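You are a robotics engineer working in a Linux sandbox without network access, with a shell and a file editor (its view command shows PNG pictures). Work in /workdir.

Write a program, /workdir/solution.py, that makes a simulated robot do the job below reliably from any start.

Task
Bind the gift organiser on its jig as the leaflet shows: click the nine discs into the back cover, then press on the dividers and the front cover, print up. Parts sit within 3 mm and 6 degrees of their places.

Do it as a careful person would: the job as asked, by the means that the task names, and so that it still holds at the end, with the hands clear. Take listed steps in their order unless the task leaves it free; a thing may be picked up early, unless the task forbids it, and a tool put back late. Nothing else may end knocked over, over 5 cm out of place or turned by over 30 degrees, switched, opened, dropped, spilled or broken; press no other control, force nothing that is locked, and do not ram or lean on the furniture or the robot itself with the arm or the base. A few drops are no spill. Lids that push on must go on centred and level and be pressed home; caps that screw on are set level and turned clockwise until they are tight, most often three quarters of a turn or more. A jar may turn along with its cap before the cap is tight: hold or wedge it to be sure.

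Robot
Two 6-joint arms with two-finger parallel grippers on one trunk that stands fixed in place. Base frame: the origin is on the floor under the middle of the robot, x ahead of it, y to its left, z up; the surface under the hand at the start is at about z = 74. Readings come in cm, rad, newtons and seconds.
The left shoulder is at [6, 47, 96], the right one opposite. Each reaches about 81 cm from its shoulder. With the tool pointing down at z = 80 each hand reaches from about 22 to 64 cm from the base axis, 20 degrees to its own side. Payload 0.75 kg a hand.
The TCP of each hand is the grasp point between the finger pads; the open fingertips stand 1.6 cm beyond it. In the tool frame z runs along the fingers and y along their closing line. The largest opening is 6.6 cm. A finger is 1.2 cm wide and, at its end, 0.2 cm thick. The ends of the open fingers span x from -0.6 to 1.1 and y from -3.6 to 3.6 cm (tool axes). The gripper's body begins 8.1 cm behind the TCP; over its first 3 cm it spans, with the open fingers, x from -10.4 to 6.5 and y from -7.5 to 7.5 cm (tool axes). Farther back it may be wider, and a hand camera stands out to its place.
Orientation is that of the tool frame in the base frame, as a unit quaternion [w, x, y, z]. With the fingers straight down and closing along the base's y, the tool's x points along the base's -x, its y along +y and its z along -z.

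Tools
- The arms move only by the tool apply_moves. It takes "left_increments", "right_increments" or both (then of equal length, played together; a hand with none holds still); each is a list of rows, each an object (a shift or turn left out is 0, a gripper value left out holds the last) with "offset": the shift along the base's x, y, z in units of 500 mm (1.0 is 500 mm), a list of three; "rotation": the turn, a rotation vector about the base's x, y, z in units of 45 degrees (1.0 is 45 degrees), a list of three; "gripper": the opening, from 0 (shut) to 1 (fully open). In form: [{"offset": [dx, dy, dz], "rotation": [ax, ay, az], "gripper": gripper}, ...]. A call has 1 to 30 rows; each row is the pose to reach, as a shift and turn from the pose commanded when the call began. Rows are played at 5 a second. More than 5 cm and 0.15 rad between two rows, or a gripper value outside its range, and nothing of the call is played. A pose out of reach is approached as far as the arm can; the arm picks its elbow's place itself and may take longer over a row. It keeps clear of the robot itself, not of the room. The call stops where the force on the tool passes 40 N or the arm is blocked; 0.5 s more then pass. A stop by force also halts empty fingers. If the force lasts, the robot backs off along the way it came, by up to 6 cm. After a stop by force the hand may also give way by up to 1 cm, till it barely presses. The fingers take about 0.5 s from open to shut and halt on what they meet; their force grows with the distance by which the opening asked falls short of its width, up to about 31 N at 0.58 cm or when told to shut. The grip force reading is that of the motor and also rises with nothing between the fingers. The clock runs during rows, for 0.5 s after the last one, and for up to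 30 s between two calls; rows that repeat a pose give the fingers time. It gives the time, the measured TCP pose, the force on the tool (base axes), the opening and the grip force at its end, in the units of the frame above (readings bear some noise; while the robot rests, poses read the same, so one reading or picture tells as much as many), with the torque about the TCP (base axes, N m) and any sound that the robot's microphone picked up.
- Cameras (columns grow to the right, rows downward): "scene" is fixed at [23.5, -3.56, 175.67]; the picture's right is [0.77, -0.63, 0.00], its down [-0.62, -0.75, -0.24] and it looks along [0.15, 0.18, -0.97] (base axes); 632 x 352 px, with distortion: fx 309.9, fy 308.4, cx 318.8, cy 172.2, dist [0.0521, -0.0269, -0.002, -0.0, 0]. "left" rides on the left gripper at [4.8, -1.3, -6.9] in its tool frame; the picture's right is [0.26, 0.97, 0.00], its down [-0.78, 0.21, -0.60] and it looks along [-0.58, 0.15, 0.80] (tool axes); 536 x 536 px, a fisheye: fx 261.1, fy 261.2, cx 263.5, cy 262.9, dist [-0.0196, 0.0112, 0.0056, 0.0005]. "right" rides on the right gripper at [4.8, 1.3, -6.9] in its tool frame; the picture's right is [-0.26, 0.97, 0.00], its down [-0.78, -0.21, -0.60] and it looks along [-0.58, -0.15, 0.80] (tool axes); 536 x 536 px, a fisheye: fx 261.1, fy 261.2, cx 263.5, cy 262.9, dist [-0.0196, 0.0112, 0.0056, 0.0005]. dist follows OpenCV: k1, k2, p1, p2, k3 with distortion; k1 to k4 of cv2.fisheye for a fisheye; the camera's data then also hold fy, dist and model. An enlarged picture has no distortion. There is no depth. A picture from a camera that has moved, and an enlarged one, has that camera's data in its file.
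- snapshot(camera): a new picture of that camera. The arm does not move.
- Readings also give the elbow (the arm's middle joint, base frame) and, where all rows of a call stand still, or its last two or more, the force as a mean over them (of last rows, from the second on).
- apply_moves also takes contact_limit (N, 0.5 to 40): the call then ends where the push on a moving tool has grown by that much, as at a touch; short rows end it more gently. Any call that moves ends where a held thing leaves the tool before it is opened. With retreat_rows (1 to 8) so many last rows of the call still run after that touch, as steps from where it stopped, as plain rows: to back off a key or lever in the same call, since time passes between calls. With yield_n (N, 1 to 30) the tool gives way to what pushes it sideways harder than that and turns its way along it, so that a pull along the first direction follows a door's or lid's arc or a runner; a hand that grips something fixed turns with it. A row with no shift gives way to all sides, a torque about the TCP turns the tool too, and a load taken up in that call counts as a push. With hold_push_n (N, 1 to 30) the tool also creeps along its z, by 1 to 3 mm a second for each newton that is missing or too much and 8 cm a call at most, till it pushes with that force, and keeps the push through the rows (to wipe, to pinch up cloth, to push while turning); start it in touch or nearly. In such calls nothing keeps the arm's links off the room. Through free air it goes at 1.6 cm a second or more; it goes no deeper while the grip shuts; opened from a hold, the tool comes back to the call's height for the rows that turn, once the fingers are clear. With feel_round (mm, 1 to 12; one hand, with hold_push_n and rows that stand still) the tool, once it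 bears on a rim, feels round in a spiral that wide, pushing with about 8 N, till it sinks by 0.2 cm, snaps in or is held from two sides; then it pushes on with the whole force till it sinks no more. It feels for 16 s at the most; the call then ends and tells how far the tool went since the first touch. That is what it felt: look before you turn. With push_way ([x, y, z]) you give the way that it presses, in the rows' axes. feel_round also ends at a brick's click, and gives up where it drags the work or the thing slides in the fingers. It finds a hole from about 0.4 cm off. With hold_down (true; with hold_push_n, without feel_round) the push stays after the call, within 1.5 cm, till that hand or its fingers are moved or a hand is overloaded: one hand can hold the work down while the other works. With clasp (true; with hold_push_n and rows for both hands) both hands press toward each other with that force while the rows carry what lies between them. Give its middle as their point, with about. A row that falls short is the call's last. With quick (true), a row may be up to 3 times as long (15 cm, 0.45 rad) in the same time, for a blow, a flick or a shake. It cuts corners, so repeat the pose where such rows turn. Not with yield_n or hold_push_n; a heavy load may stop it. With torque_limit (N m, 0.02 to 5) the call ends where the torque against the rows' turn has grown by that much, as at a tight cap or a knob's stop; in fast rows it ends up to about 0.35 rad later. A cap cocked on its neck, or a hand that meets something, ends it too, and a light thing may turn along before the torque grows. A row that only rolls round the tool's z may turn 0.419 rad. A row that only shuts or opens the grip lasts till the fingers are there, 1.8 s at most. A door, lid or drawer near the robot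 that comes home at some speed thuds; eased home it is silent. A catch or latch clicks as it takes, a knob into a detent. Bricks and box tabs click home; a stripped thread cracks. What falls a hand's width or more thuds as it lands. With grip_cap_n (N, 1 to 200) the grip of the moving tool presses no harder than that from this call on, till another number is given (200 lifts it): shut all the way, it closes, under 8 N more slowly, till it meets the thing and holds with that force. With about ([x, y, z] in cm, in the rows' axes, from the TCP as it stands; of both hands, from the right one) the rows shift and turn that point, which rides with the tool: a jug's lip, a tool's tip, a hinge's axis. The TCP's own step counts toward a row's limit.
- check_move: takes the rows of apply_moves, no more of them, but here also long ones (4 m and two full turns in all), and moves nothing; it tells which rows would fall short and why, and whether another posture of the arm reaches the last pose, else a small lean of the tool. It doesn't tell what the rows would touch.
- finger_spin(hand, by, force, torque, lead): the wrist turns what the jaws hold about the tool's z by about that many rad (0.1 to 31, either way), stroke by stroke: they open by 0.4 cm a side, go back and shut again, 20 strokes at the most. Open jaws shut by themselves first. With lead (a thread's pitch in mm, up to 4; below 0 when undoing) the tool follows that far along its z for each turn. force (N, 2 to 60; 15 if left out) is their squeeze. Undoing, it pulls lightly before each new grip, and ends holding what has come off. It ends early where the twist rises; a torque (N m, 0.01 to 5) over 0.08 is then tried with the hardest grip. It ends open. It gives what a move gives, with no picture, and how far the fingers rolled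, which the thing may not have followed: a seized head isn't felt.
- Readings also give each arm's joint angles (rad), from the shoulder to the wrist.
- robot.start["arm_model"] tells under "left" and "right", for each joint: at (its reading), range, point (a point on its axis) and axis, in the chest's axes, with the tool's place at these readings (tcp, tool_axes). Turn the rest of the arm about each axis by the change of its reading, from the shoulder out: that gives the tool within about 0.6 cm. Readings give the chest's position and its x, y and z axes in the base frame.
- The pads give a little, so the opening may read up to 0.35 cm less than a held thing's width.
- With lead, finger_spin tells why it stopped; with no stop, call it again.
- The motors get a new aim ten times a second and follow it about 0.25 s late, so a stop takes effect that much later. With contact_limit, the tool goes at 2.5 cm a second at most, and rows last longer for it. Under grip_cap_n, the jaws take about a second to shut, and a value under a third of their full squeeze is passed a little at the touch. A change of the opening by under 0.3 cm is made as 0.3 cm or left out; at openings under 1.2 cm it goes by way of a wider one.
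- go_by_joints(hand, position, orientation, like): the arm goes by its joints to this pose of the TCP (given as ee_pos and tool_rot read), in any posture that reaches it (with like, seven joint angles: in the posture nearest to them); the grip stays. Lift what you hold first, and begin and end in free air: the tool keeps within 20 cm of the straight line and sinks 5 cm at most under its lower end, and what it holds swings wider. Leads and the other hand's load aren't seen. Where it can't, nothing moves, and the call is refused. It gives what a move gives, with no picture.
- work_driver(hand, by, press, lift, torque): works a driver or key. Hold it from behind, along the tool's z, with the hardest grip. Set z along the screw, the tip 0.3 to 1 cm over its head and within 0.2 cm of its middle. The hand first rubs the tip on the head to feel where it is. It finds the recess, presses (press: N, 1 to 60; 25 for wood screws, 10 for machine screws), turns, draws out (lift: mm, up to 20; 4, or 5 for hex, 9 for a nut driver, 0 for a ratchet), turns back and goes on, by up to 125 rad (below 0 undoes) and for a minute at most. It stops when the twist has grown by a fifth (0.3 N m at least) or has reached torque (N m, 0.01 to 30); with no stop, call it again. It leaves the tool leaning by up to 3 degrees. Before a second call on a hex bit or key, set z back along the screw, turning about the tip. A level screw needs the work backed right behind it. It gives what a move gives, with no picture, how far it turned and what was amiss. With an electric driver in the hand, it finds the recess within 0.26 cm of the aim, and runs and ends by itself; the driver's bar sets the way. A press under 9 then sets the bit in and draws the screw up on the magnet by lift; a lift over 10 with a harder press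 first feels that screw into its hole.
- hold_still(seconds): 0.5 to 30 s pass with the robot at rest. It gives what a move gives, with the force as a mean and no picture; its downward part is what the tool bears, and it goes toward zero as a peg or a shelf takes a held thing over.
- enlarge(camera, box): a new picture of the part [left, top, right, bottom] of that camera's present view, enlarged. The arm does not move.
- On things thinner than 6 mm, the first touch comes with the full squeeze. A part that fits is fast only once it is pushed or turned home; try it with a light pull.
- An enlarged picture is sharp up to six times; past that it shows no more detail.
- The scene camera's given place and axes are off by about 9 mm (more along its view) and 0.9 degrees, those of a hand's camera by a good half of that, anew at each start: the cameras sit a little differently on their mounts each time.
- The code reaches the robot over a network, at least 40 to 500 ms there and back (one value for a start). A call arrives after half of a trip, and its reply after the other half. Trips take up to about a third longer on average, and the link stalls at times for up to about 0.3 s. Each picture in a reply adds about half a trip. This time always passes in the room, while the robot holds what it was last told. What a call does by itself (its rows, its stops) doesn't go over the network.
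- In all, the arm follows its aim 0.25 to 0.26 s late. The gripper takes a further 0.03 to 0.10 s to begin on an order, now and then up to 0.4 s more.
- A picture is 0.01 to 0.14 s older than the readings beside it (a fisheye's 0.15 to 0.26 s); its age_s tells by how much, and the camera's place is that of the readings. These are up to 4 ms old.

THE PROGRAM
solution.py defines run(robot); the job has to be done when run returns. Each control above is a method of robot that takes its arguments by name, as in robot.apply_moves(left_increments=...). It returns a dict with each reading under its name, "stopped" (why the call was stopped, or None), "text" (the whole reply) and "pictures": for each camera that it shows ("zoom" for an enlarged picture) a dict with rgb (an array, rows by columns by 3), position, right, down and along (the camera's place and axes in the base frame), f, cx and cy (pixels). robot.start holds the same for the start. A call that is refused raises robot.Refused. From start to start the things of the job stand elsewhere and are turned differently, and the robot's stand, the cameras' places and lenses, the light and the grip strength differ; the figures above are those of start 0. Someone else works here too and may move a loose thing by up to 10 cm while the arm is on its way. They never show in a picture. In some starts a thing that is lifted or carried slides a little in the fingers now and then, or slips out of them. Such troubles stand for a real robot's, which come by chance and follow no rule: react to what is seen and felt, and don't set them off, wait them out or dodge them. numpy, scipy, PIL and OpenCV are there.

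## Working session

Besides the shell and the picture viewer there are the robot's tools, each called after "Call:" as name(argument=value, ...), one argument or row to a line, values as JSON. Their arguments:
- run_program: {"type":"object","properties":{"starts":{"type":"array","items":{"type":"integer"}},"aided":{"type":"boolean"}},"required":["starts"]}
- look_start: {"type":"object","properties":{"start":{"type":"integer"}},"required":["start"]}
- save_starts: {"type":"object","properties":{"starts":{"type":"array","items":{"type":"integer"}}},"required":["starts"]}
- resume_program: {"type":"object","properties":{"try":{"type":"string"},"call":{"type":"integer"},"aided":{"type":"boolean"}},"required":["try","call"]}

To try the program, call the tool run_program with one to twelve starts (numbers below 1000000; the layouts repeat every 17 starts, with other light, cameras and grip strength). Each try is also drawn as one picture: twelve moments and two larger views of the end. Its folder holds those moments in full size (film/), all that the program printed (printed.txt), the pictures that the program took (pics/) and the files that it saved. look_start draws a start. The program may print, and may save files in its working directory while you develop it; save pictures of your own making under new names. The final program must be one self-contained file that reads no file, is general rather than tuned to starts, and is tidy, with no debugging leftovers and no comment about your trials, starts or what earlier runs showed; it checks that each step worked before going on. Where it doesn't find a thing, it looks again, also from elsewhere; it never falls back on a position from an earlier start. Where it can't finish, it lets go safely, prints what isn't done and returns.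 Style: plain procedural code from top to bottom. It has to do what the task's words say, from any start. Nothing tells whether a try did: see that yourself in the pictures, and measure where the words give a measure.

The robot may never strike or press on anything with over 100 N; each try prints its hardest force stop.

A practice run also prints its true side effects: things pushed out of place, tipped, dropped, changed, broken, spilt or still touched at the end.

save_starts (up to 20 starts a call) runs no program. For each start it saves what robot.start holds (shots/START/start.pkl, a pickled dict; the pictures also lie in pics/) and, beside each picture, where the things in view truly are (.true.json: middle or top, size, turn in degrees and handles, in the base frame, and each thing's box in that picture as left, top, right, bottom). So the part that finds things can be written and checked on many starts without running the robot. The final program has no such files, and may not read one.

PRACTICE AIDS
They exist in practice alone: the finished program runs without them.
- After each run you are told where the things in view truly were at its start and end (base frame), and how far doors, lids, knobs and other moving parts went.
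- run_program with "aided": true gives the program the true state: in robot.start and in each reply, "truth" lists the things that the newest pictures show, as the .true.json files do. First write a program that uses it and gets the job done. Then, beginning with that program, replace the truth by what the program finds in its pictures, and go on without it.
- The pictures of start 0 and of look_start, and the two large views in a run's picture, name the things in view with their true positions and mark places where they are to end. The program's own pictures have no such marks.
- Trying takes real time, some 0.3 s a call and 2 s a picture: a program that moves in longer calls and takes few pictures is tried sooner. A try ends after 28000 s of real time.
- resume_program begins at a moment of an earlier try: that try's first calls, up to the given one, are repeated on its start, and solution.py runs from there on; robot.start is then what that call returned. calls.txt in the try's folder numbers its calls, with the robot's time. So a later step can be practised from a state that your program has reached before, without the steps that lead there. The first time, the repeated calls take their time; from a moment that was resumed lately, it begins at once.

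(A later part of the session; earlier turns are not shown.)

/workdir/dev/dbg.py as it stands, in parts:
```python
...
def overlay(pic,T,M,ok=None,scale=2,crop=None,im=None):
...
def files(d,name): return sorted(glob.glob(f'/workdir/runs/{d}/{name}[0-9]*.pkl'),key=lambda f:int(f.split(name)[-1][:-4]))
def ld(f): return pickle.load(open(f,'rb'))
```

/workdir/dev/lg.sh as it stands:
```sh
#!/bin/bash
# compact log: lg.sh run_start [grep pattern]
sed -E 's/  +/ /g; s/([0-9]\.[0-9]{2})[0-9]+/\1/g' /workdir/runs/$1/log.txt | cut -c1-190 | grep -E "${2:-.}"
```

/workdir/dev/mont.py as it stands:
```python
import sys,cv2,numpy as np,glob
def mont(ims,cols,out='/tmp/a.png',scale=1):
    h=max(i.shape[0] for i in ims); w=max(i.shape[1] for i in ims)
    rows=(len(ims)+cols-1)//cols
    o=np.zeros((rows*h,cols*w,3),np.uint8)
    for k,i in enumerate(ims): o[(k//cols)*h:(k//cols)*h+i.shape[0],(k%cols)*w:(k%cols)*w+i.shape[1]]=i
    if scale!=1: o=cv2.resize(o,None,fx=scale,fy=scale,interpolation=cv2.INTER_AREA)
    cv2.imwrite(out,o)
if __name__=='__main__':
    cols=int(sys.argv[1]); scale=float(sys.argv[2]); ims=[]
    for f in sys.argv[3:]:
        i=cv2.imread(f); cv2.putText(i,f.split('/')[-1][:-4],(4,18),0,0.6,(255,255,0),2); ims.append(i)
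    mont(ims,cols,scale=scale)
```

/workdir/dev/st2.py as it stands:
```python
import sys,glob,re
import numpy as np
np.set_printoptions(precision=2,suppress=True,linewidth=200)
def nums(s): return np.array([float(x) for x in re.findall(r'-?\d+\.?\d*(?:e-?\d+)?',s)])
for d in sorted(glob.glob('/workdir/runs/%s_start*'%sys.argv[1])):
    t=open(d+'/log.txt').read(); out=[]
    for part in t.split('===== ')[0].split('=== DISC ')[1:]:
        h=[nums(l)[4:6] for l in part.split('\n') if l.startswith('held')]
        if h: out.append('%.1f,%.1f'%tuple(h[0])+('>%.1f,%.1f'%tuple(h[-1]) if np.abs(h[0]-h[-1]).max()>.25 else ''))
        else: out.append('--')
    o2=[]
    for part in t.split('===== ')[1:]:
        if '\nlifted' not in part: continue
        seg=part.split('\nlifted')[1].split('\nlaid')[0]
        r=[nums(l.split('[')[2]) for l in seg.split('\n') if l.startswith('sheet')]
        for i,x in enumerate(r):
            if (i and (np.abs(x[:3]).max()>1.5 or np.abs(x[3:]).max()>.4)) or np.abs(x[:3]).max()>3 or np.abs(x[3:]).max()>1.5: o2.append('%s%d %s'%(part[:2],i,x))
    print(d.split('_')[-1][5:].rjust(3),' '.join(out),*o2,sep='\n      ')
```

```bash
cd /workdir/dev && ./lg.sh 032_start184 | sed 's/stops so far: 1, the hardest at 40 N//' | awk '/===== green/,/===== yellow/' | grep -E '^sheet|^corner|^lifted|stage|left the|g0.0' | cut -c1-150 | head -24; grep -o 'stopped in row.*' ../runs/032_start184/log.txt | tail -1; python3 st2.py 032 | cut -c1-150
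```

```text
sheet None [-90.96 3.43 -3.7 0.2 -29.48 -1.36] 0.85 [-1. -1.47 -0.23 0.06 -0.01 0.13]
sheet None [-90.97 3.4 -3.69 0.2 -29.48 -1.36] 0.85 [-1.01 -0.02 -0.22 -0. -0.01 0. ]
sheet None [-90.97 3.4 -3.68 0.2 -29.48 -1.36] 0.85 [-1.01 0. -0.22 -0. -0.01 -0. ]
sheet yellow [-91.02 3.46 -3.67 0.17 -29.45 -1.38] 0.86 [-1.06 0.03 -0.18 -0.03 0.01 0.03]
corner [-0.08 0.23 1.28 -0.16 0.76 0.02] 0.66 lean -0.01 0.73
stage [-0.27 0.03 0.33 -0.04 0.04 -0.1 ]
stage [ 0.5 -0.01 -0.22 0.07 -0.08 0.15]
stage [-0.12 -0.08 0.39 -0. 0.1 -0. ]
stage [-0.34 -0.35 -0.13 -0.3 -0.02 -0.34]
sheet yellow [-91.05 3.49 -3.7 0.19 -29.44 -1.37] 0.86 [-1.09 0.04 -0.18 0.01 -0. 0.02]
 463.1 r [0. 0. 0.] 2 g0.0 p [ 35.78 -14.81 91.49] F [-3.8, 0.1, 7.0] w 0.03 28.6 
 467.0 r [ 0.05 0.15 23.75] 7 p [ 36.04 -14.43 106.45] F [-2.2, -1.6, -1.1] w 0.0 21.6  | stopped in row 4 (right hand): the held thing left the tool;
lifted [ 0.6 0.5 -0.03 7.25 0.42 7.97]
sheet yellow [-90.79 3.43 -3.59 0.21 -29.44 -1.29] 0.91 [-0.84 -0.11 -0.13 0.02 -0.08 -0.04]
sheet yellow [-90.8 3.53 -3.66 0.16 -29.43 -1.24] 0.91 [-0.85 0.11 -0.12 -0.04 -0.13 0.01]
corner [ 0.83 0. 0.3 -0.1 -0. -0.28] 0.35 lean 0.05 0.26
sheet yellow [-90.56 3.18 -3.63 0.26 -29.46 -1.36] 0.92 [-0.59 -0.24 -0.31 0.07 -0. -0.06]
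sheet yellow [-90.54 3.18 -3.62 0.22 -29.47 -1.43] 0.90 [-0.57 -0.01 -0.31 -0.04 0.07 -0.01]
corner [ 0.97 0.61 0.4 0. -0.3 0.01] 0.51 lean 0.06 0.5
stage [-0.56 0.05 0.19 0.08 -0.09 -0.01]
stage [ 0.37 0.21 -0.29 0.17 -0.04 0.13]
stage [ 0.27 0.33 -0.25 0. -0.1 0.04]
stage [ 0.12 -0.13 0.05 -0.09 -0.06 -0.05]
sheet yellow [-90.58 3.43 -3.74 0.21 -29.46 -1.43] 0.89 [-0.63 0.23 -0.22 0.01 0.06 0.01]
stopped in row 4 (right hand): the held thing left the tool; the commanded pose is now the measured one
172
      -0.0,-0.1 -0.1,-0.0 0.0,-0.4 -0.0,-0.1 -0.0,-0.1 -0.1,-0.1 -0.1,-0.1 -0.0,-0.1 0.0,-0.1
      gr6 [-0.18  0.01 -1.97 -0.04 -0.   -0.04]
173
      -0.2,-0.1 -0.2,-0.0 -0.1,0.1 -0.2,-0.1 -0.0,0.1 -0.2,0.3 -0.1,0.1 -0.1,0.0 -0.0,0.0
      bl0 [-0.24  0.04  3.6  -0.68  0.04 -0.89]
174
      -0.1,0.0 -0.2,0.0 0.0,-0.1 -0.1,0.0 -0.1,-0.1 -0.1,-0.1 -0.2,0.0 0.0,-0.1 0.0,-0.0
178
      -0.2,0.0 -0.2,-0.2 -0.2,-0.1 -0.1,-0.2 -0.1,-0.1 0.0,-0.1 -0.1,-0.3 -0.1,-0.2 -0.1,-0.1
179
      -0.1,0.0 -0.1,-0.1 -0.1,0.0 -0.0,-0.1 -0.1,-0.0 -0.0,-0.1 -0.1,0.0 -0.0,-0.2 -0.1,-0.0
180
      -0.2,-0.2 -0.2,-0.1 -0.1,-0.0 -0.1,-0.2 -0.1,0.1 -0.2,0.1 -0.1,-0.1 -0.2,0.1 -0.1,0.1
      bl1 [-0.54  0.04  4.38  0.19  0.1   0.03]
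181
      -0.1,-0.1 -0.2,-0.1 -0.1,-0.0 0.0,-0.0 -0.0,-0.0 -0.1,0.1 -0.1,0.1 -0.0,-0.0 -0.1,0.0
      gr0 [-2.86  0.1   3.84 -0.08  0.82 -0.43]
182
      -0.1,-0.1 -0.1,0.0 0.0,0.0 0.0,-0.2 -0.0,0.0 -0.1,-0.0 -0.1,-0.0 0.0,0.0 0.1,-0.3
      fl0 [-1.53  0.35 -0.25 -0.67  1.58 -0.39]
183
      -0.0,0.1 0.0,0.0 0.1,-0.0 -0.0,0.1 0.0,0.1 -0.1,0.3 -0.0,0.2 0.1,0.2 0.0,0.2
      gr5 [ 0.37  0.09 -1.87 -0.02  0.12 -0.03]
184
      0.0,0.1 -0.1,-0.0 -0.1,0.0 0.0,0.0 -0.1,-0.0 -0.1,0.2 -0.1,-0.0 -0.1,0.0 0.0,0.1
      pi0 [-2.08  0.93  4.32  0.08  0.64 -0.58]
      fl0 [ 0.12  1.33  6.77 -0.05  0.82 -0.43]
185
      -0.2,0.2 -0.2,0.1 -0.2,-0.1 -0.3,-0.1 -0.3,-0.1 -0.1,-0.2 -0.1,-0.0 -0.1,0.1 -0.0,-0.2
186
      -0.1,-0.1 -0.1,-0.1 -0.1,-0.0 -0.1,-0.3 -0.0,-0.3 -0.0,0.0 -0.1,0.1 -0.1,-0.1 0.1,0.2
      ye0 [-1.8   0.21  5.61  0.69  0.29 -0.56]
```

```bash
cd /workdir/dev && cat > t.py <<'EOF'
from dbg import *
ims=[]
for f in files('032_start184','corner')[:3]:
    pic,C,guess,T,S,Mn,Mo,slots,slot,pivot=ld(f)
    im=overlay(pic,C@S,Mo,None,scale=1)
    ims.append(im)
cv2.imwrite('/tmp/a.png',np.hstack(ims))
EOF
python3 t.py
```

```text
(no output)
```

View /tmp/a.png

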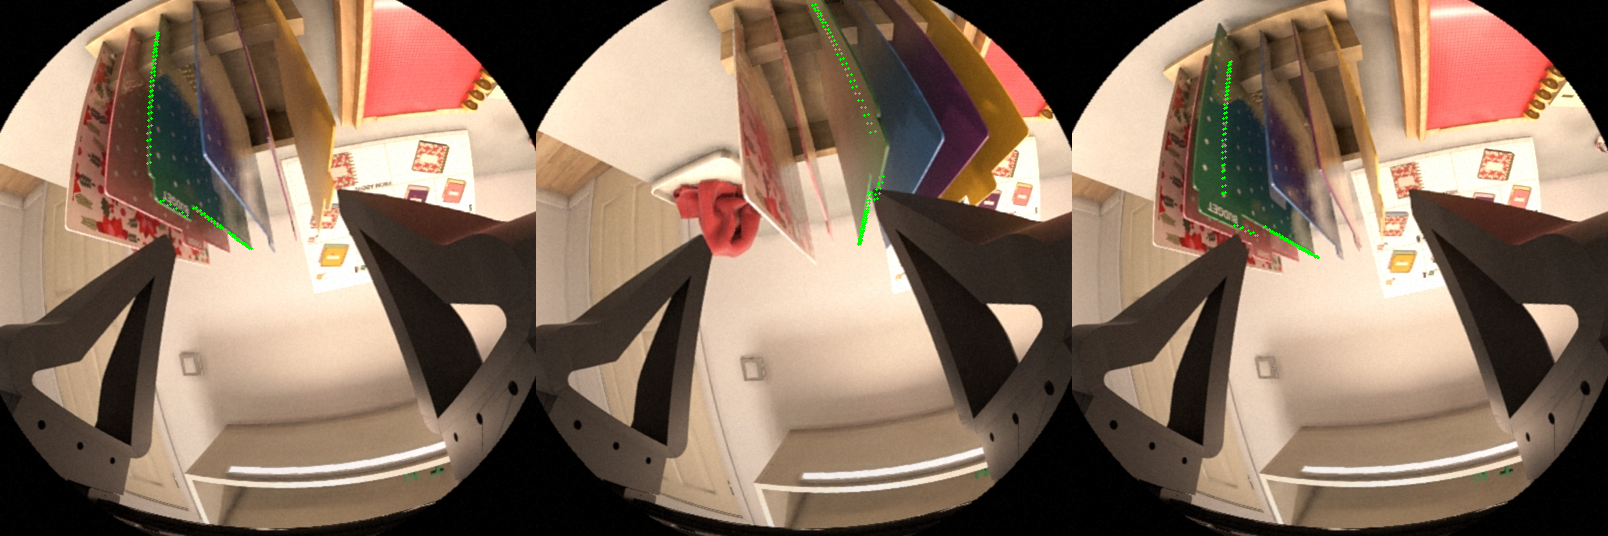

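```bash
cd /workdir/dev && cat build.py && cat head.py && cat mot.py && cat main.py
```

```text
import sys,re
args=sys.argv[1:]
final=args==['final']
files=['head.py','vis.py','vis2.py','mot.py']+([] if final else ['devlog.py'])+['discs.py','sheets.py']+(['main.py'] if final or not args else args)
s=''.join(open(f).read() for f in files)
if final: s=''.join(l for l in s.splitlines(True) if not l.rstrip().endswith('#D'))
open('../solution.py','w').write(s)
compile(s,'solution.py','exec')
print(len(s.splitlines()),'lines')
"""Bind the gift organiser on its jig.

The left hand clicks the nine discs into the back cover. Then, sheet by sheet, the right hand takes a sheet from the
sorter and lays it on the discs while the left camera watches, and the left hand presses it home. Things are measured
by fitting their outlines to the pictures of the hand cameras. Lengths are in cm.
"""


# ---------------------------------------------------------------- moving the arms

HANDS = ('left', 'right')
DOWN = np.diag([-1.0, 1.0, -1.0])
JOINTS = [0, 1, 3, 4, 5, 6]
SLACK = np.array([0.001, 0.017, 0.005, 0.001, 0.002, 0.0015])
CREEP_TIME = 20
state = {}


def tool(hand):
    """The tool's pose as the arm reads it."""
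    return tool_frame(state['reply'], hand)


def joints(hand):
    return np.array(state['reply'][hand + '_joint angles'])[JOINTS]


def push(hand):
    """The upward force on the tool."""
    return state['reply'][hand + '_contact_force'][2]


def opening(hand):
    return state['reply'][hand + '_width']


def jacobian(hand):
    arm = state['robot'].start['arm_model'][hand]
    T, points, axes = np.eye(4), [], []
    for j, angle in zip(JOINTS, joints(hand)):
        point, axis = np.array(arm['point'][j]), np.array(arm['axis'][j])
        points.append(carry(T, point))
        axes.append(T[:3, :3] @ axis)
        T = T @ frame(point, turn(axis * (angle - arm['at'][j]))) @ frame(-point)
    return np.vstack([np.cross(axes, carry(T, arm['tcp']) - np.array(points)).T, np.array(axes).T])


def gap(T, goal):
    """The shift and turn that lead from T to goal."""
    return np.r_[goal[:3, 3] - T[:3, 3], turn_of(goal[:3, :3] @ T[:3, :3].T)]


def play(hand, steps, grip=None, **options):
    """Play rows of shift (cm) and turn (rad), and keep count of how far each joint trails its command."""
    rows = [{'offset': (s[:3] / 50).tolist(), 'rotation': (s[3:] / (np.pi / 4)).tolist()} for s in np.array(steps, float)]
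    if grip is not None:
        for row, width in zip(rows, np.atleast_1d(grip)):
            row['gripper'] = float(np.clip(width / 6.6, 0, 1))
    before, J = joints(hand), jacobian(hand)
    reply = state['robot'].apply_moves(**{hand + '_increments': rows}, **options)
    idle = HANDS[hand == 'left']
    state['trail'][idle] *= np.exp((state['reply']['clock'] - reply['clock']) / CREEP_TIME)
    state['reply'] = reply
    state['snaps'] += 'snap' in reply['text']
    moved = joints(hand) - before
    early, late = np.linalg.solve(J, steps[-1]), np.linalg.solve(jacobian(hand), steps[-1])
    trail = np.where(np.abs(moved) > 0.006, np.sign(moved) * SLACK, state['trail'][hand] + (early + late) / 2 - moved)
    turned_back = (early * late < 0) & (np.abs(late - early) > 4 * SLACK)
    way_back = np.sign(late) * late ** 2 / np.maximum(2 * np.abs(late - early), 1e-6)
    state['trail'][hand] = np.clip(np.where(turned_back, np.sign(early) * SLACK + way_back, trail), -SLACK, SLACK)
    if reply['stopped']:
        state['trail'][hand] = np.zeros(6)
    LOG(hand, steps, grip, options, reply, (early + late) / 2, moved)  #D
    return reply


def shift(hand, step, pace=3.5, rest=0, lead=np.zeros(6), **options):
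    """One straight move by a shift and turn, eased at both ends; lead is added from the first row on."""
    step = np.r_[step, np.zeros(6 - len(step))]
    n = int(max(1, np.ceil(np.linalg.norm(step[:3]) / pace), np.ceil(np.linalg.norm(step[3:]) / 0.11)))
    if n + rest > 29:
        shift(hand, step / 2, pace, 0, lead, **options)
        return shift(hand, step / 2, pace, rest, **options)
    t = np.arange(0 if lead.any() else 1, n + 1) / n
    t -= 0.25 * np.sin(2 * np.pi * t) / (2 * np.pi)
    return play(hand, lead + np.outer(np.r_[t, np.ones(rest)], step), **options)


def loosen(hand, turns):
    """The extra command that the joints need to come loose from their friction for these turns."""
    return jacobian(hand) @ np.where(turns != 0, np.sign(turns) * SLACK - state['trail'][hand], 0)


def go(hand, goal, rest=1, **options):
    """Move straight to a pose. Joints that are nearly right stay as they are."""
    step = gap(tool(hand), goal)
    J = jacobian(hand)
    turns = np.linalg.solve(J, step)
    turns[np.abs(turns) * np.maximum(np.linalg.norm(J[:3], axis=0), 10) < 0.08] = 0
    return shift(hand, J @ turns, rest=rest, lead=loosen(hand, turns), **options)


def trim(hand, goal, within, tries=6):
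    """Bring the fingertips sideways to a pose with the wrist, whose joints move most finely.

    within: the distances allowed along the tool's x and y."""
    for n in range(tries + 1):
        across = tool(hand)[:3, :2]
        miss = gap(tool(hand), goal)[:3] @ across
        if (np.abs(miss) < within).all() or n == tries:
            return (np.abs(miss) < within).all()
        if np.linalg.norm(miss) > 0.45:
            go(hand, goal, rest=2)
        else:
            turns = np.zeros(6)
            turns[3:5] = 0.8 * np.linalg.solve(across.T @ jacobian(hand)[:3, 3:5], miss)
            turns[np.abs(turns) < 0.0008] = 0
            shift(hand, jacobian(hand) @ turns + loosen(hand, turns), rest=2)


def height_over(hand, goal):
    return tool(hand)[2, 3] - goal[2, 3]


def come_down(hand, goal, heights):
    """Descend toward a pose by stages, each of which puts right what the last one missed. It never turns back up."""
    for height in heights:
        if height_over(hand, goal) > height + 0.2:
            go(hand, above(goal, height), rest=2, pace=1.2)


def sink(hand, goal, height):
    """Descend a last short way, with the wrist alone keeping the fingertips over the pose."""
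    miss, J = gap(tool(hand), above(goal, height)), jacobian(hand)
    turns = np.linalg.solve(J, [0, 0, min(miss[2], -0.1), 0, 0, 0])
    turns[3:5] += 0.8 * np.linalg.solve(J[:2, 3:5], np.clip(miss[:2], -0.4, 0.4))
    shift(hand, J @ turns, pace=0.3, rest=2, lead=loosen(hand, turns))


def lean_on(hand, force, step):
    """Push down till something clicks or the force is reached. Returns how far the command then lies too deep."""
    snaps, aim = state['snaps'], tool(hand)[2, 3]
    for _ in range(14):
        if state['snaps'] > snaps or push(hand) > force:
            break
        if shift(hand, [0, 0, -step], pace=0.25, rest=2)['stopped']:
            return 0
        aim -= step
    return tool(hand)[2, 3] - aim


def set_grip(hand, width):
    play(hand, np.zeros((2, 6)), grip=width)


# ---------------------------------------------------------------- looking

def look(hand):
    """A picture from a hand's camera, and the transform from the world to that camera's true axes."""
    pic = state['robot'].snapshot(camera=hand)['pictures'][hand]
    read = camera_frame(pic) @ state['nominal'][hand]
    return pic, state['mount'][hand] @ inv(frame(read[:3, 3], state['skew'][hand] @ read[:3, :3]))


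def as_read(hand, T):
    """What the arm has to read for the tool to be truly at T."""
    return frame(T[:3, 3], state['skew'][hand].T @ T[:3, :3])


def truly(hand):
    T = tool(hand)
    return frame(T[:3, 3], state['skew'][hand] @ T[:3, :3])


def above(T, height):
    return frame([0, 0, height]) @ T


def begin(robot):
    state.update(robot=robot, reply=robot.start, snaps=0, trail={h: np.zeros(6) for h in HANDS},
                 skew={h: np.eye(3) for h in HANDS}, nominal={}, mount={}, clear={h: 0 for h in HANDS},
                 full=list(range(9)), seated=[], bound=[], sorter=None, slots={}, offset=np.zeros(3))


# ---------------------------------------------------------------- the job

PARK = frame([32, -38, 110], DOWN)


def prepare():
    """Take the right hand out of the way, and learn its camera and how its fingers feel when empty."""
    go('right', frame(np.r_[tool('right')[:2, 3], PARK[2, 3] - 4], DOWN), grip=6.6)
    for place in ([0, 0, 0], [5, -8, -6], [0, 12, 0]):
        go('right', frame(place) @ PARK)
        if calibrate('right') > 0.8:
            break
    set_grip('right', 0)
    state['idle'] = state['reply']['right_gripper_force']
    set_grip('right', 6.6)


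def work():
    """Do the job step by step. Returns what isn't done, or None."""
    prepare()
    if not find_jig():
        return 'the jig was not found; nothing is bound'
    if not find_holder():
        return 'the disc holder was not found; nothing is bound'
    if not bind_discs():
        return 'only %d of the nine discs clicked in; no sheet is bound' % len(state['seated'])
    for name in ORDER:
        if not bind_sheet(name):
            return 'these sheets are not bound: ' + ', '.join(ORDER[len(state['bound']):])
        state['bound'].append(name)
    return None


def clear_hands():
    """Set down a disc that is still held, and lift the left hand clear of the work."""
    if holds_disc():
        go('left', above(tool('left'), 4))
        touch_down(frame([0, -8, 1.5]), 0)
        lean_on('left', 7, 0.3)
        set_grip('left', 2.2)
    T = tool('left')
    go('left', frame(np.r_[T[:2, 3], max(T[2, 3], 100)], T[:3, :3]))
    set_grip('left', 6.6)


def run(robot):
    begin(robot)
    try:
        undone = work()
    except robot.Refused as refusal:
        undone = 'a move was refused (%s) with %d discs and %d sheets bound' % (refusal, len(state['seated']), len(state['bound']))
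    clear_hands()
    print('Not done: ' + undone if undone else 'Done: nine discs, five dividers and the front cover clicked home.')
```

```bash
cd /workdir/dev && cat sheets.py
```

```text
# ---------------------------------------------------------------- watching the sheets
# The left hand watches while the right one carries. Poses of sheets are kept in the jig's frame. The sorter's pose
# is that of a sheet in its first slot.

WATCHES = [frame([1.5, 3, 25], rz(-8) @ rx(-32) @ UPRIGHT), frame([-2, 1, 22], rx(-30) @ UPRIGHT),
           frame([5, 1, 22], rz(-16) @ rx(-30) @ UPRIGHT)]
STANDING = rx(-90)
SORTER_FLOOR = -1.37
MIDDLE = (0, -9, 0)
CORNERS = [(-10, 0, 0), (10, 0, 0)]
TINTS = {'green': [(30, 51, 32)], 'yellow': [(186, 122, 34)], 'pink': [(115, 63, 53)], 'purple': [(69, 32, 34)],
         'blue': [(38, 47, 61)], 'floral': [(160, 115, 93), (110, 40, 27)]}


def watch(first=0):
    """Take the left hand to where it overlooks the jig and the sorter, and measure its camera against the jig."""
    for pose in WATCHES[first:] + WATCHES[:first]:
        go('left', as_read('left', state['jig'] @ pose), grip=6.6, rest=2)
        pic, C = look('left')
        C = C @ state['jig']
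        model = np.vstack([jig_outline(eye_of(C), state['seated'], not state['bound']), jig_far_outline()])
        start, _ = search_pose(pic, C, model[::3], [4, 4, 4, 0.5, 0.5, 0.5], pose[:3, 3])
        T, on = fit_outline([(pic, C)], model, np.eye(4), [5, 5, 5, 0.5, 0.5, 0.5], [4, 3, 2, 2], pose[:3, 3], inv(C) @ start)
        P('watch', vec(frame(-pose[:3, 3]) @ T @ frame(pose[:3, 3])), on.mean())  #D
        save('watch', (pic, C @ T, model, on, C))  #D
        if on.mean() > 0.45:
            state['watched'], pic['eye'] = T, C @ T
            return pic
    return None


def glance():
    """A further picture from the watching hand, with its camera from the jig."""
    pic, C = look('left')
    C = C @ state['jig'] @ state['watched']
    model = jig_outline(eye_of(C), state['seated'], False)
    T, _ = fit_outline([(pic, C)], model, np.eye(4), [0.15, 0.15, 0.15, 0.05, 0.05, 0.05], [3, 2], eye_of(C))
    P('glance', vec(T))  #D
    pic['eye'] = C @ T
    return pic


def fit_sheet(pic, name, guess, spread, pivot):
    """The pose of a sheet near guess in a picture of the watching hand, and the share of its outline that shows there.

    The cover's label and border show only where a flower touches them, so less is asked of it."""
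    model, eye = face_outline(name), pic['eye']
    start, _ = search_pose(pic, eye @ guess, model[::3], spread, pivot)
    S, on = fit_outline([(pic, eye)], model, guess, 1.5 * np.array(spread), [3, 2, 2], pivot, inv(eye) @ start)
    P('sheet', name, vec(S), on.mean(), vec(frame(-np.array(pivot)) @ inv(guess) @ S @ frame(pivot)))  #D
    save('sheet', (pic, eye, S, name, on, guess, spread, pivot))  #D
    return S, on.mean() / (0.76 if name == 'floral' else 1)


def sweep_sheet(pic, name, guesses, shifts):
    """The best of these guesses at a sheet's pose, each tried with all these shifts."""
    found = [best_shift(pic, pic['eye'] @ guess, face_outline(name, 0.8), shifts, 2.5) + (guess,) for guess in guesses]
    step, _, guess = max(found, key=lambda f: f[1])
    return guess @ frame(step)


def see_sheet(pic, name, guess, spread, pivot):
    """The pose of a sheet near guess, or None. Where it doesn't show clearly, the search widens."""
    S, shown = fit_sheet(pic, name, guess, spread, pivot)
    if shown < 0.74:
        turned = [guess @ frame(pivot, rz(a)) @ frame(-np.array(pivot)) for a in span(24, 2)]
        guess = sweep_sheet(pic, name, turned, lattice(span(4, 0.3), span(4, 0.3), [0]))
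        S, shown = max((S, shown), fit_sheet(pic, name, guess, [3, 3, 1.5, 0.4, 0.4, 0.6], MIDDLE), key=lambda f: f[1])
    return S if shown > 0.63 else None


def in_slot(sorter, slot):
    return sorter @ frame([0, 0, -slot * SLOT_PITCH])


def upright(S):
    """The pose nearest to S of a sheet that stands in the sorter."""
    return frame(np.r_[carry(S, MIDDLE)[:2], SORTER_FLOOR], rz(np.degrees(np.arctan2(S[1, 0], S[0, 0]))) @ STANDING)


def see_sorter(pic):
    """Measure the sorter by its foremost sheet: where it was last, else anywhere beside the jig."""
    slot = min(state['slots'], default=0)
    name = state['slots'].get(slot)
    spread, shown = [1, 2, 0.4, 0.5, 0.2, 0.5], 0
    if state['sorter'] is not None:
        S, shown = fit_sheet(pic, name, in_slot(state['sorter'], slot), spread, MIDDLE)
    if shown < 0.68:
        guesses = [frame([0, -42, SORTER_FLOOR], rz(yaw) @ STANDING) for yaw in span(36, 6)]
        T = sweep_sheet(pic, name, guesses, lattice(span(24, 0.4), [0], span(20, 0.5)))
        for _ in range(3):
            T, clear = fit_sheet(pic, name, upright(T), spread, MIDDLE)
        if clear > shown + 0.06:
            S, shown = T, clear
    if shown < 0.6:
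        return False
    state['sorter'] = in_slot(upright(S), -slot)
    return True


def name_slots(pic):
    """Tell the sheets in the sorter apart by the colours of the strips and tabs that show over one another."""
    strip = lattice(span(10.5, 0.2), [-17.72], [0.35])
    corners = pixels(pic, carry(pic['eye'], np.vstack([carry(in_slot(state['sorter'], slot), strip) for slot in (0, 5)])))
    box = np.clip(np.r_[corners.min(0) - 15, corners.max(0) + 15], 0, pic['rgb'].shape[0] - 1)
    zoom = state['robot'].enlarge(camera='left', box=[int(b) for b in box])['pictures']['zoom']
    eye = inv(camera_frame(zoom)) @ camera_frame(pic) @ pic['eye']

    def shades(slot, points):
        return np.log(colours(zoom, pixels(zoom, carry(eye @ in_slot(state['sorter'], slot), points)))[:, :3] + 8)

    tints = {name: np.log(np.array(TINTS[name]) + 8) for name in ORDER}
    light = np.mean([np.median(shades(k, strip), 0) - tints[name].mean(0) for k, name in enumerate(ORDER)], 0)
    likeness = np.zeros((6, 6))
    for slot, k in np.ndindex(6, 6):
        a, b, _ = min(fore_edge(ORDER[k]), key=lambda piece: piece[2])
        for points in (strip, lattice(np.linspace(a, b, 40), [-18.3, -18.7], [0.35])):
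            apart = (shades(slot, points) - light)[:, None] - tints[ORDER[k]]
            likeness[slot, k] += np.exp(-(apart.var(2) / 0.1 ** 2 + apart.mean(2) ** 2 / 0.5 ** 2).min(1)).mean() / 2
    slots, names = linear_sum_assignment(-likeness)
    P('likeness\n', likeness)  #D
    save('names', (zoom, eye, state['sorter']))  #D
    if likeness[slots, names].mean() > 0.3:
        state['slots'] = {int(slot): ORDER[k] for slot, k in zip(slots, names)}
    return bool(state['slots'])


def find_sorter():
    for first in range(len(WATCHES)):
        pic = watch(first)
        if pic and see_sorter(pic) and (state['slots'] or name_slots(pic)):
            return True
        state['sorter'] = None
    return False


# ---------------------------------------------------------------- taking a sheet

PEEKS = [frame([0, 4.5, -8]), frame([0, -4.5, -8]), frame([1, 6, -10])]
INCLINE = 58


def grip_on(name):
    """The tool on a sheet: by the corner nearest the robot, with the fingers pointing at the sheet's middle."""
    half, width = sheet_size(name)
    return frame([3.75 - half, 1.3 - width, 0], rz(-45) @ rx(90) @ DOWN)


def for_right(T):
    """A pose in the jig's frame, in the right arm's world."""
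    return frame(state['offset']) @ state['jig'] @ T


def see_corner(slot):
    """Measure the sorter with the right camera. Returns the pose of the sheet in this slot, or None."""
    pic, C = look('right')
    guess, p = for_right(state['sorter']), tool('right')[:3, 3]
    pivot = carry(inv(guess), p)

    def model(slots):
        return np.vstack([rim_outline(state['slots'][k], k, eye_of(C @ guess), k == min(state['slots'])) for k in slots])

    near = [k for k in state['slots'] if abs(k - slot + 0.5) < 4]
    spread = np.array([1.5, 1.5, 1.5, 0.5, 0.3, 0.5] if state['bound'] else [3, 3, 3, 0.8, 0.5, 0.8])
    start, _ = search_pose(pic, C @ guess, model(near)[::2], spread, pivot, 4000)
    T, on = fit_outline([(pic, C)], model(near), guess, spread, [4, 3, 2, 2], pivot, inv(C) @ start)
    S, own = fit_outline([(pic, C)], model([slot]), T, [1, 0.1, 0.1, 0.02, 0.02, 0.05], [8, 5, 3, 2], (0, 0, -slot * SLOT_PITCH))
    P('corner', vec(frame(-pivot) @ inv(guess) @ T @ frame(pivot)), on.mean(), 'lean', vec(inv(T) @ S)[0], own.mean())  #D
    save('corner', (pic, C, guess, T, S, model(near), model([slot]), dict(state['slots']), slot, pivot))  #D
    if own.mean() < 0.3:
        return None
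    E = guess[:3, :3] @ T[:3, :3].T
    level = frame(p, E) @ frame(-p)
    state['skew']['right'] = E @ state['skew']['right']
    state['offset'] = state['offset'] + (level @ T)[:3, 3] - guess[:3, 3]
    return in_slot(level @ S, slot)


def holds_sheet():
    """Shut on nothing, the fingers meet, and their motor presses less."""
    return opening('right') < 0.5 and (opening('right') > 0.015 or state['reply']['right_gripper_force'] > state['idle'] + 6)


def sorter_stays():
    before = state['sorter']
    return see_sorter(glance()) and np.abs(carry(before, CORNERS) - carry(state['sorter'], CORNERS)).max() < 1.5


def take_sheet(name, attempt):
    """Lift a sheet out of the sorter. Tells whether the hand then holds it."""
    slot = next(k for k, n in state['slots'].items() if n == name)
    grip = grip_on(name)
    peek = as_read('right', for_right(in_slot(state['sorter'], slot)) @ grip @ PEEKS[attempt % len(PEEKS)])
    go('right', above(peek, 3), grip=6.6)
    go('right', peek, rest=2)
    S = see_corner(slot) if sorter_stays() else None
    if S is None:
        go('right', above(peek, 10))
        return False
    goal = as_read('right', S @ grip)
    jaws = (3.0, 2.1, 1.5)[(slot - 1 in state['slots']) + (slot + 1 in state['slots'])]
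    go('right', goal @ frame([0, 0, -7.5]), grip=jaws)
    for back in (5.5, 3, 1.2, 0):
        stage = goal @ frame([0, 0, -back])
        go('right', stage, rest=2, pace=1.0)
        if back > 5:
            trim('right', stage, (0.3, 0.12))
        P('stage', vec(inv(stage) @ tool('right')))  #D
        if push('right') > 14:
            break
    if push('right') <= 14 and sorter_stays():
        set_grip('right', 0)
    if not holds_sheet():
        set_grip('right', jaws)
        go('right', goal @ frame([0, 0, -7.5]), pace=1.5)
        go('right', above(goal, 15))
        return False
    lifted = above(goal, 26 if slot > min(state['slots']) else 21.5)
    go('right', above(goal, 3), pace=1.0, rest=0)
    if holds_sheet():
        go('right', lifted, rest=0)
    P('lifted', vec(inv(lifted) @ tool('right')))  #D
    if not holds_sheet():
        go('right', lifted, grip=jaws)
        return False
    del state['slots'][slot]
    return True


# ---------------------------------------------------------------- laying a sheet on the discs

def stack():
    """The height of the top of what is bound."""
    return 0.12 + 0.2 * len(state['bound'])


def inclined(height):
    return frame([0, SPINE, height], rx(-INCLINE))


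def see_held(name, guess, spread):
    """The pose of the sheet in the right hand, if need be from other viewpoints, or None."""
    for n in range(len(WATCHES)):
        pic = holds_sheet() and (watch(n) if n else glance())
        S = see_sheet(pic, name, guess, spread, grip_on(name)[:3, 3]) if pic else None
        if S is not None:
            return S
    return None


def steer(name, S, goal, pace=1.0):
    """Move the held sheet from S to goal, and measure where it has got to."""
    before = tool('right')
    go('right', for_right(goal) @ inv(for_right(S)) @ before, rest=2, pace=pace)
    guess = inv(for_right(np.eye(4))) @ tool('right') @ inv(before) @ for_right(S)
    return see_held(name, guess, [1, 1, 1, 0.3, 0.3, 0.3])


def astray(S, goal):
    """How far the spine is off: along itself, and at its worse end across and in height."""
    return np.abs(carry(S, CORNERS) - carry(goal, CORNERS)).max(0)


def set_on_discs(name):
    """Carry the held sheet to the jig, and lower its spine between the discs. Returns its pose, or None."""
    grip = grip_on(name)
    hover = as_read('right', for_right(inclined(7)) @ grip)
    go('right', frame([hover[0, 3], state['jig'][1, 3] - 22, tool('right')[2, 3] - 1], hover[:3, :3]), rest=0)
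    if holds_sheet():
        go('right', hover, rest=2)
    S = see_held(name, inclined(7), [4, 4, 4, 0.8, 0.8, 0.8])
    seat = max(0.9, stack() + 0.15)
    for _ in range(3):
        for height in (4.2, 3.2, 2.9, 2.8, 2.7, 2.7, 2.7):
            if S is None:
                return None
            if S[2, 3] < 3.5 and (astray(S, inclined(S[2, 3])) < (0.18, 0.35, 0.35)).all():
                break
            S = steer(name, S, inclined(height))
        for height in (1.9, seat + 0.2, seat):
            if S is not None and S[2, 3] > seat + 0.35 and (height > 1.8 or push('right') < 10):
                S = steer(name, S, inclined(height), 0.4)
        if S is None or (S[2, 3] < seat + 0.6 and (astray(S, inclined(S[2, 3])) < (0.5, 0.7, 0.5)).all()):
            return S
        S = steer(name, S, inclined(4.5))
    return None


def let_down(name, S):
    """Open the fingers and let the sheet's free edge ride down the lower one, which keeps steep to clear the sorter.

    The finger slides toward the edge's middle as far as the tab lets it: a sheet borne at a corner slews off the discs.
    It lets go while the sheet still slopes well: a flatter one clings to the pad and is drawn off the discs."""
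    grip, start = grip_on(name), tool('right')
    width = sheet_size(name)[1] + (name == ORDER[0])
    slide = np.clip(tab_start(name) + 5.4, 0, 6.5)
    hinge = carry(S, [grip[0, 3], 0, 0])
    steep = np.degrees(np.arctan2(-S[2, 1], S[1, 1]))

    def slope(degrees):
        return rx(-degrees) @ [0, -1, 0]

    def jaws(u):
        return min(1.0 + 14 * u, 6.6)

    def pose(u):
        done = min(u, 1)
        lean = steep + (74 - steep) * done
        foot = hinge + done * (np.array([hinge[0], SPINE, stack() + 0.2]) - hinge)
        rests = foot + width * slope(steep + (27 - steep) * done) + [slide * min(u / 0.55, 1), 0, 0]
        on_finger = (width + grip[1, 3] + 1.7) * (1 - done ** 2)
        place = rests + (1.7 - on_finger) * slope(lean) + jaws(u) / 2 * (rx(-lean) @ [0, 0, 1]) - [0, 4 * (u - done), 0]
        return frame(start[:3, 3] + place - carry(S, grip[:3, 3]), rx(steep - lean) @ start[:3, :3])

    set_grip('right', jaws(0))
    stages = np.linspace(0, 1.2, 25)[1:]
    play('right', [gap(start, pose(u)) for u in np.r_[stages, stages[-1], stages[-1]]], grip=[jaws(u) for u in stages])
    P('laid', vec(inv(pose(1.2)) @ tool('right')))  #D
    for _ in range(3):
        S = see_laid(glance(), name)
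        if S is not None and carry(S, [0, -18, 0])[2] < 2.7:
            break
        go('right', frame([0, -0.7, 0.4]) @ tool('right'), pace=0.3, rest=2)
    return S


def withdraw():
    """Take the right hand straight up and then back over the sorter."""
    T, jig = tool('right'), state['jig'][:3, 3]
    go('right', frame(np.r_[T[:2, 3], jig[2] + 29], T[:3, :3]), rest=0)
    go('right', frame(jig + [-10, -31, 33], T[:3, :3]), rest=0, grip=6.6)


# ---------------------------------------------------------------- pressing a sheet home

def home():
    return frame([0, SPINE, stack() + 0.1])


def see_laid(pic, name):
    """The pose of the sheet that lies loose on the jig, or None."""
    S = see_sheet(pic, name, above(home(), 0.2), [3, 1, 2, 0.4, 0.4, 0.15], (0, 0, 0))
    if S is not None and (astray(S, home()) < (0.5, 0.5, 0.8)).all() and abs(S[2, 1]) < 0.07:
        S, _ = fit_outline([(pic, pic['eye'])], label_outline(name, 0.1), home(), [0.3, 0.1, 3, 0.5, 0.5, 0.03], [3, 2, 2], (0, 0, 0), S)
        P('flat', vec(S))  #D
    return S


def slide_sheet(S):
    """Stroke a sheet toward its place. One that rides on the discs is first drawn clear of them, and turned with two fingers.

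    One that lies clear of them is stroked near its free edge, so that its spine doesn't dig into the sheet under it."""
    yaw = np.arctan2(S[1, 0], S[0, 0])
    lined_up = abs(S[0, 3]) < 0.35 and carry(S, CORNERS)[:, 1].max() < 0.1
    spot = frame([0, -16.5 if lined_up and carry(S, CORNERS)[:, 1].min() < -1.3 else -10.5, 0])
    way = (frame([0, SPINE + 0.3 if lined_up else -2.0, 0]) @ spot - S @ spot)[:3, 3] * [1, 1, 0]
    snaps = state['snaps']
    touch_down(S @ spot, 6.6 if abs(yaw) > 0.09 else 0, 12)
    lean_on('left', 6, 0.25)
    goal = frame(tool('left')[:3, 3] + way, turn([0, 0, -yaw]) @ tool('left')[:3, :3])
    for _ in range(4):
        step = gap(tool('left'), goal) * [1, 1, 0, 0, 0, 1]
        if step[:3] @ way < 0.15 * np.linalg.norm(way) or state['snaps'] > snaps:
            break
        shift('left', step, pace=0.15, rest=2, hold_push_n=3)
    shift('left', [0, 0, 7], pace=1.0)


def press_on(name, S):
    """Square the laid sheet with the discs and press it home. Tells whether it clicked."""
    snaps, pressed = state['snaps'], False
    for attempt in range(9):
        if S is not None:
            pressed = not pressed and (astray(S, home())[:2] < 0.2 + 0.04 * attempt).all()
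            if pressed:
                press_at(S @ frame([1.3, -2.75, 0]))
            else:
                slide_sheet(S)
            ptruth(name)  #D
            if state['snaps'] > snaps:
                return True
        pic = watch(attempt % len(WATCHES) if S is None else 0)
        S = pic and see_laid(pic, name)
    return False


def bind_sheet(name):
    """Take a sheet from the sorter, lay it on the discs and press it home. Tells whether it is bound."""
    P('=====', name, state['reply']['clock'])  #D
    save_state()  #D
    if not any(find_sorter() and take_sheet(name, attempt) for attempt in range(5)):
        return False
    snaps = state['snaps']
    S = set_on_discs(name)
    ptruth(name)  #D
    if holds_sheet():
        if S is None:
            S = inclined(2.6)
            go('right', as_read('right', for_right(S) @ grip_on(name)), rest=2, pace=1.0)
        S = let_down(name, S)
    withdraw()
    ptruth(name)  #D
    return state['snaps'] > snaps or press_on(name, S)
```

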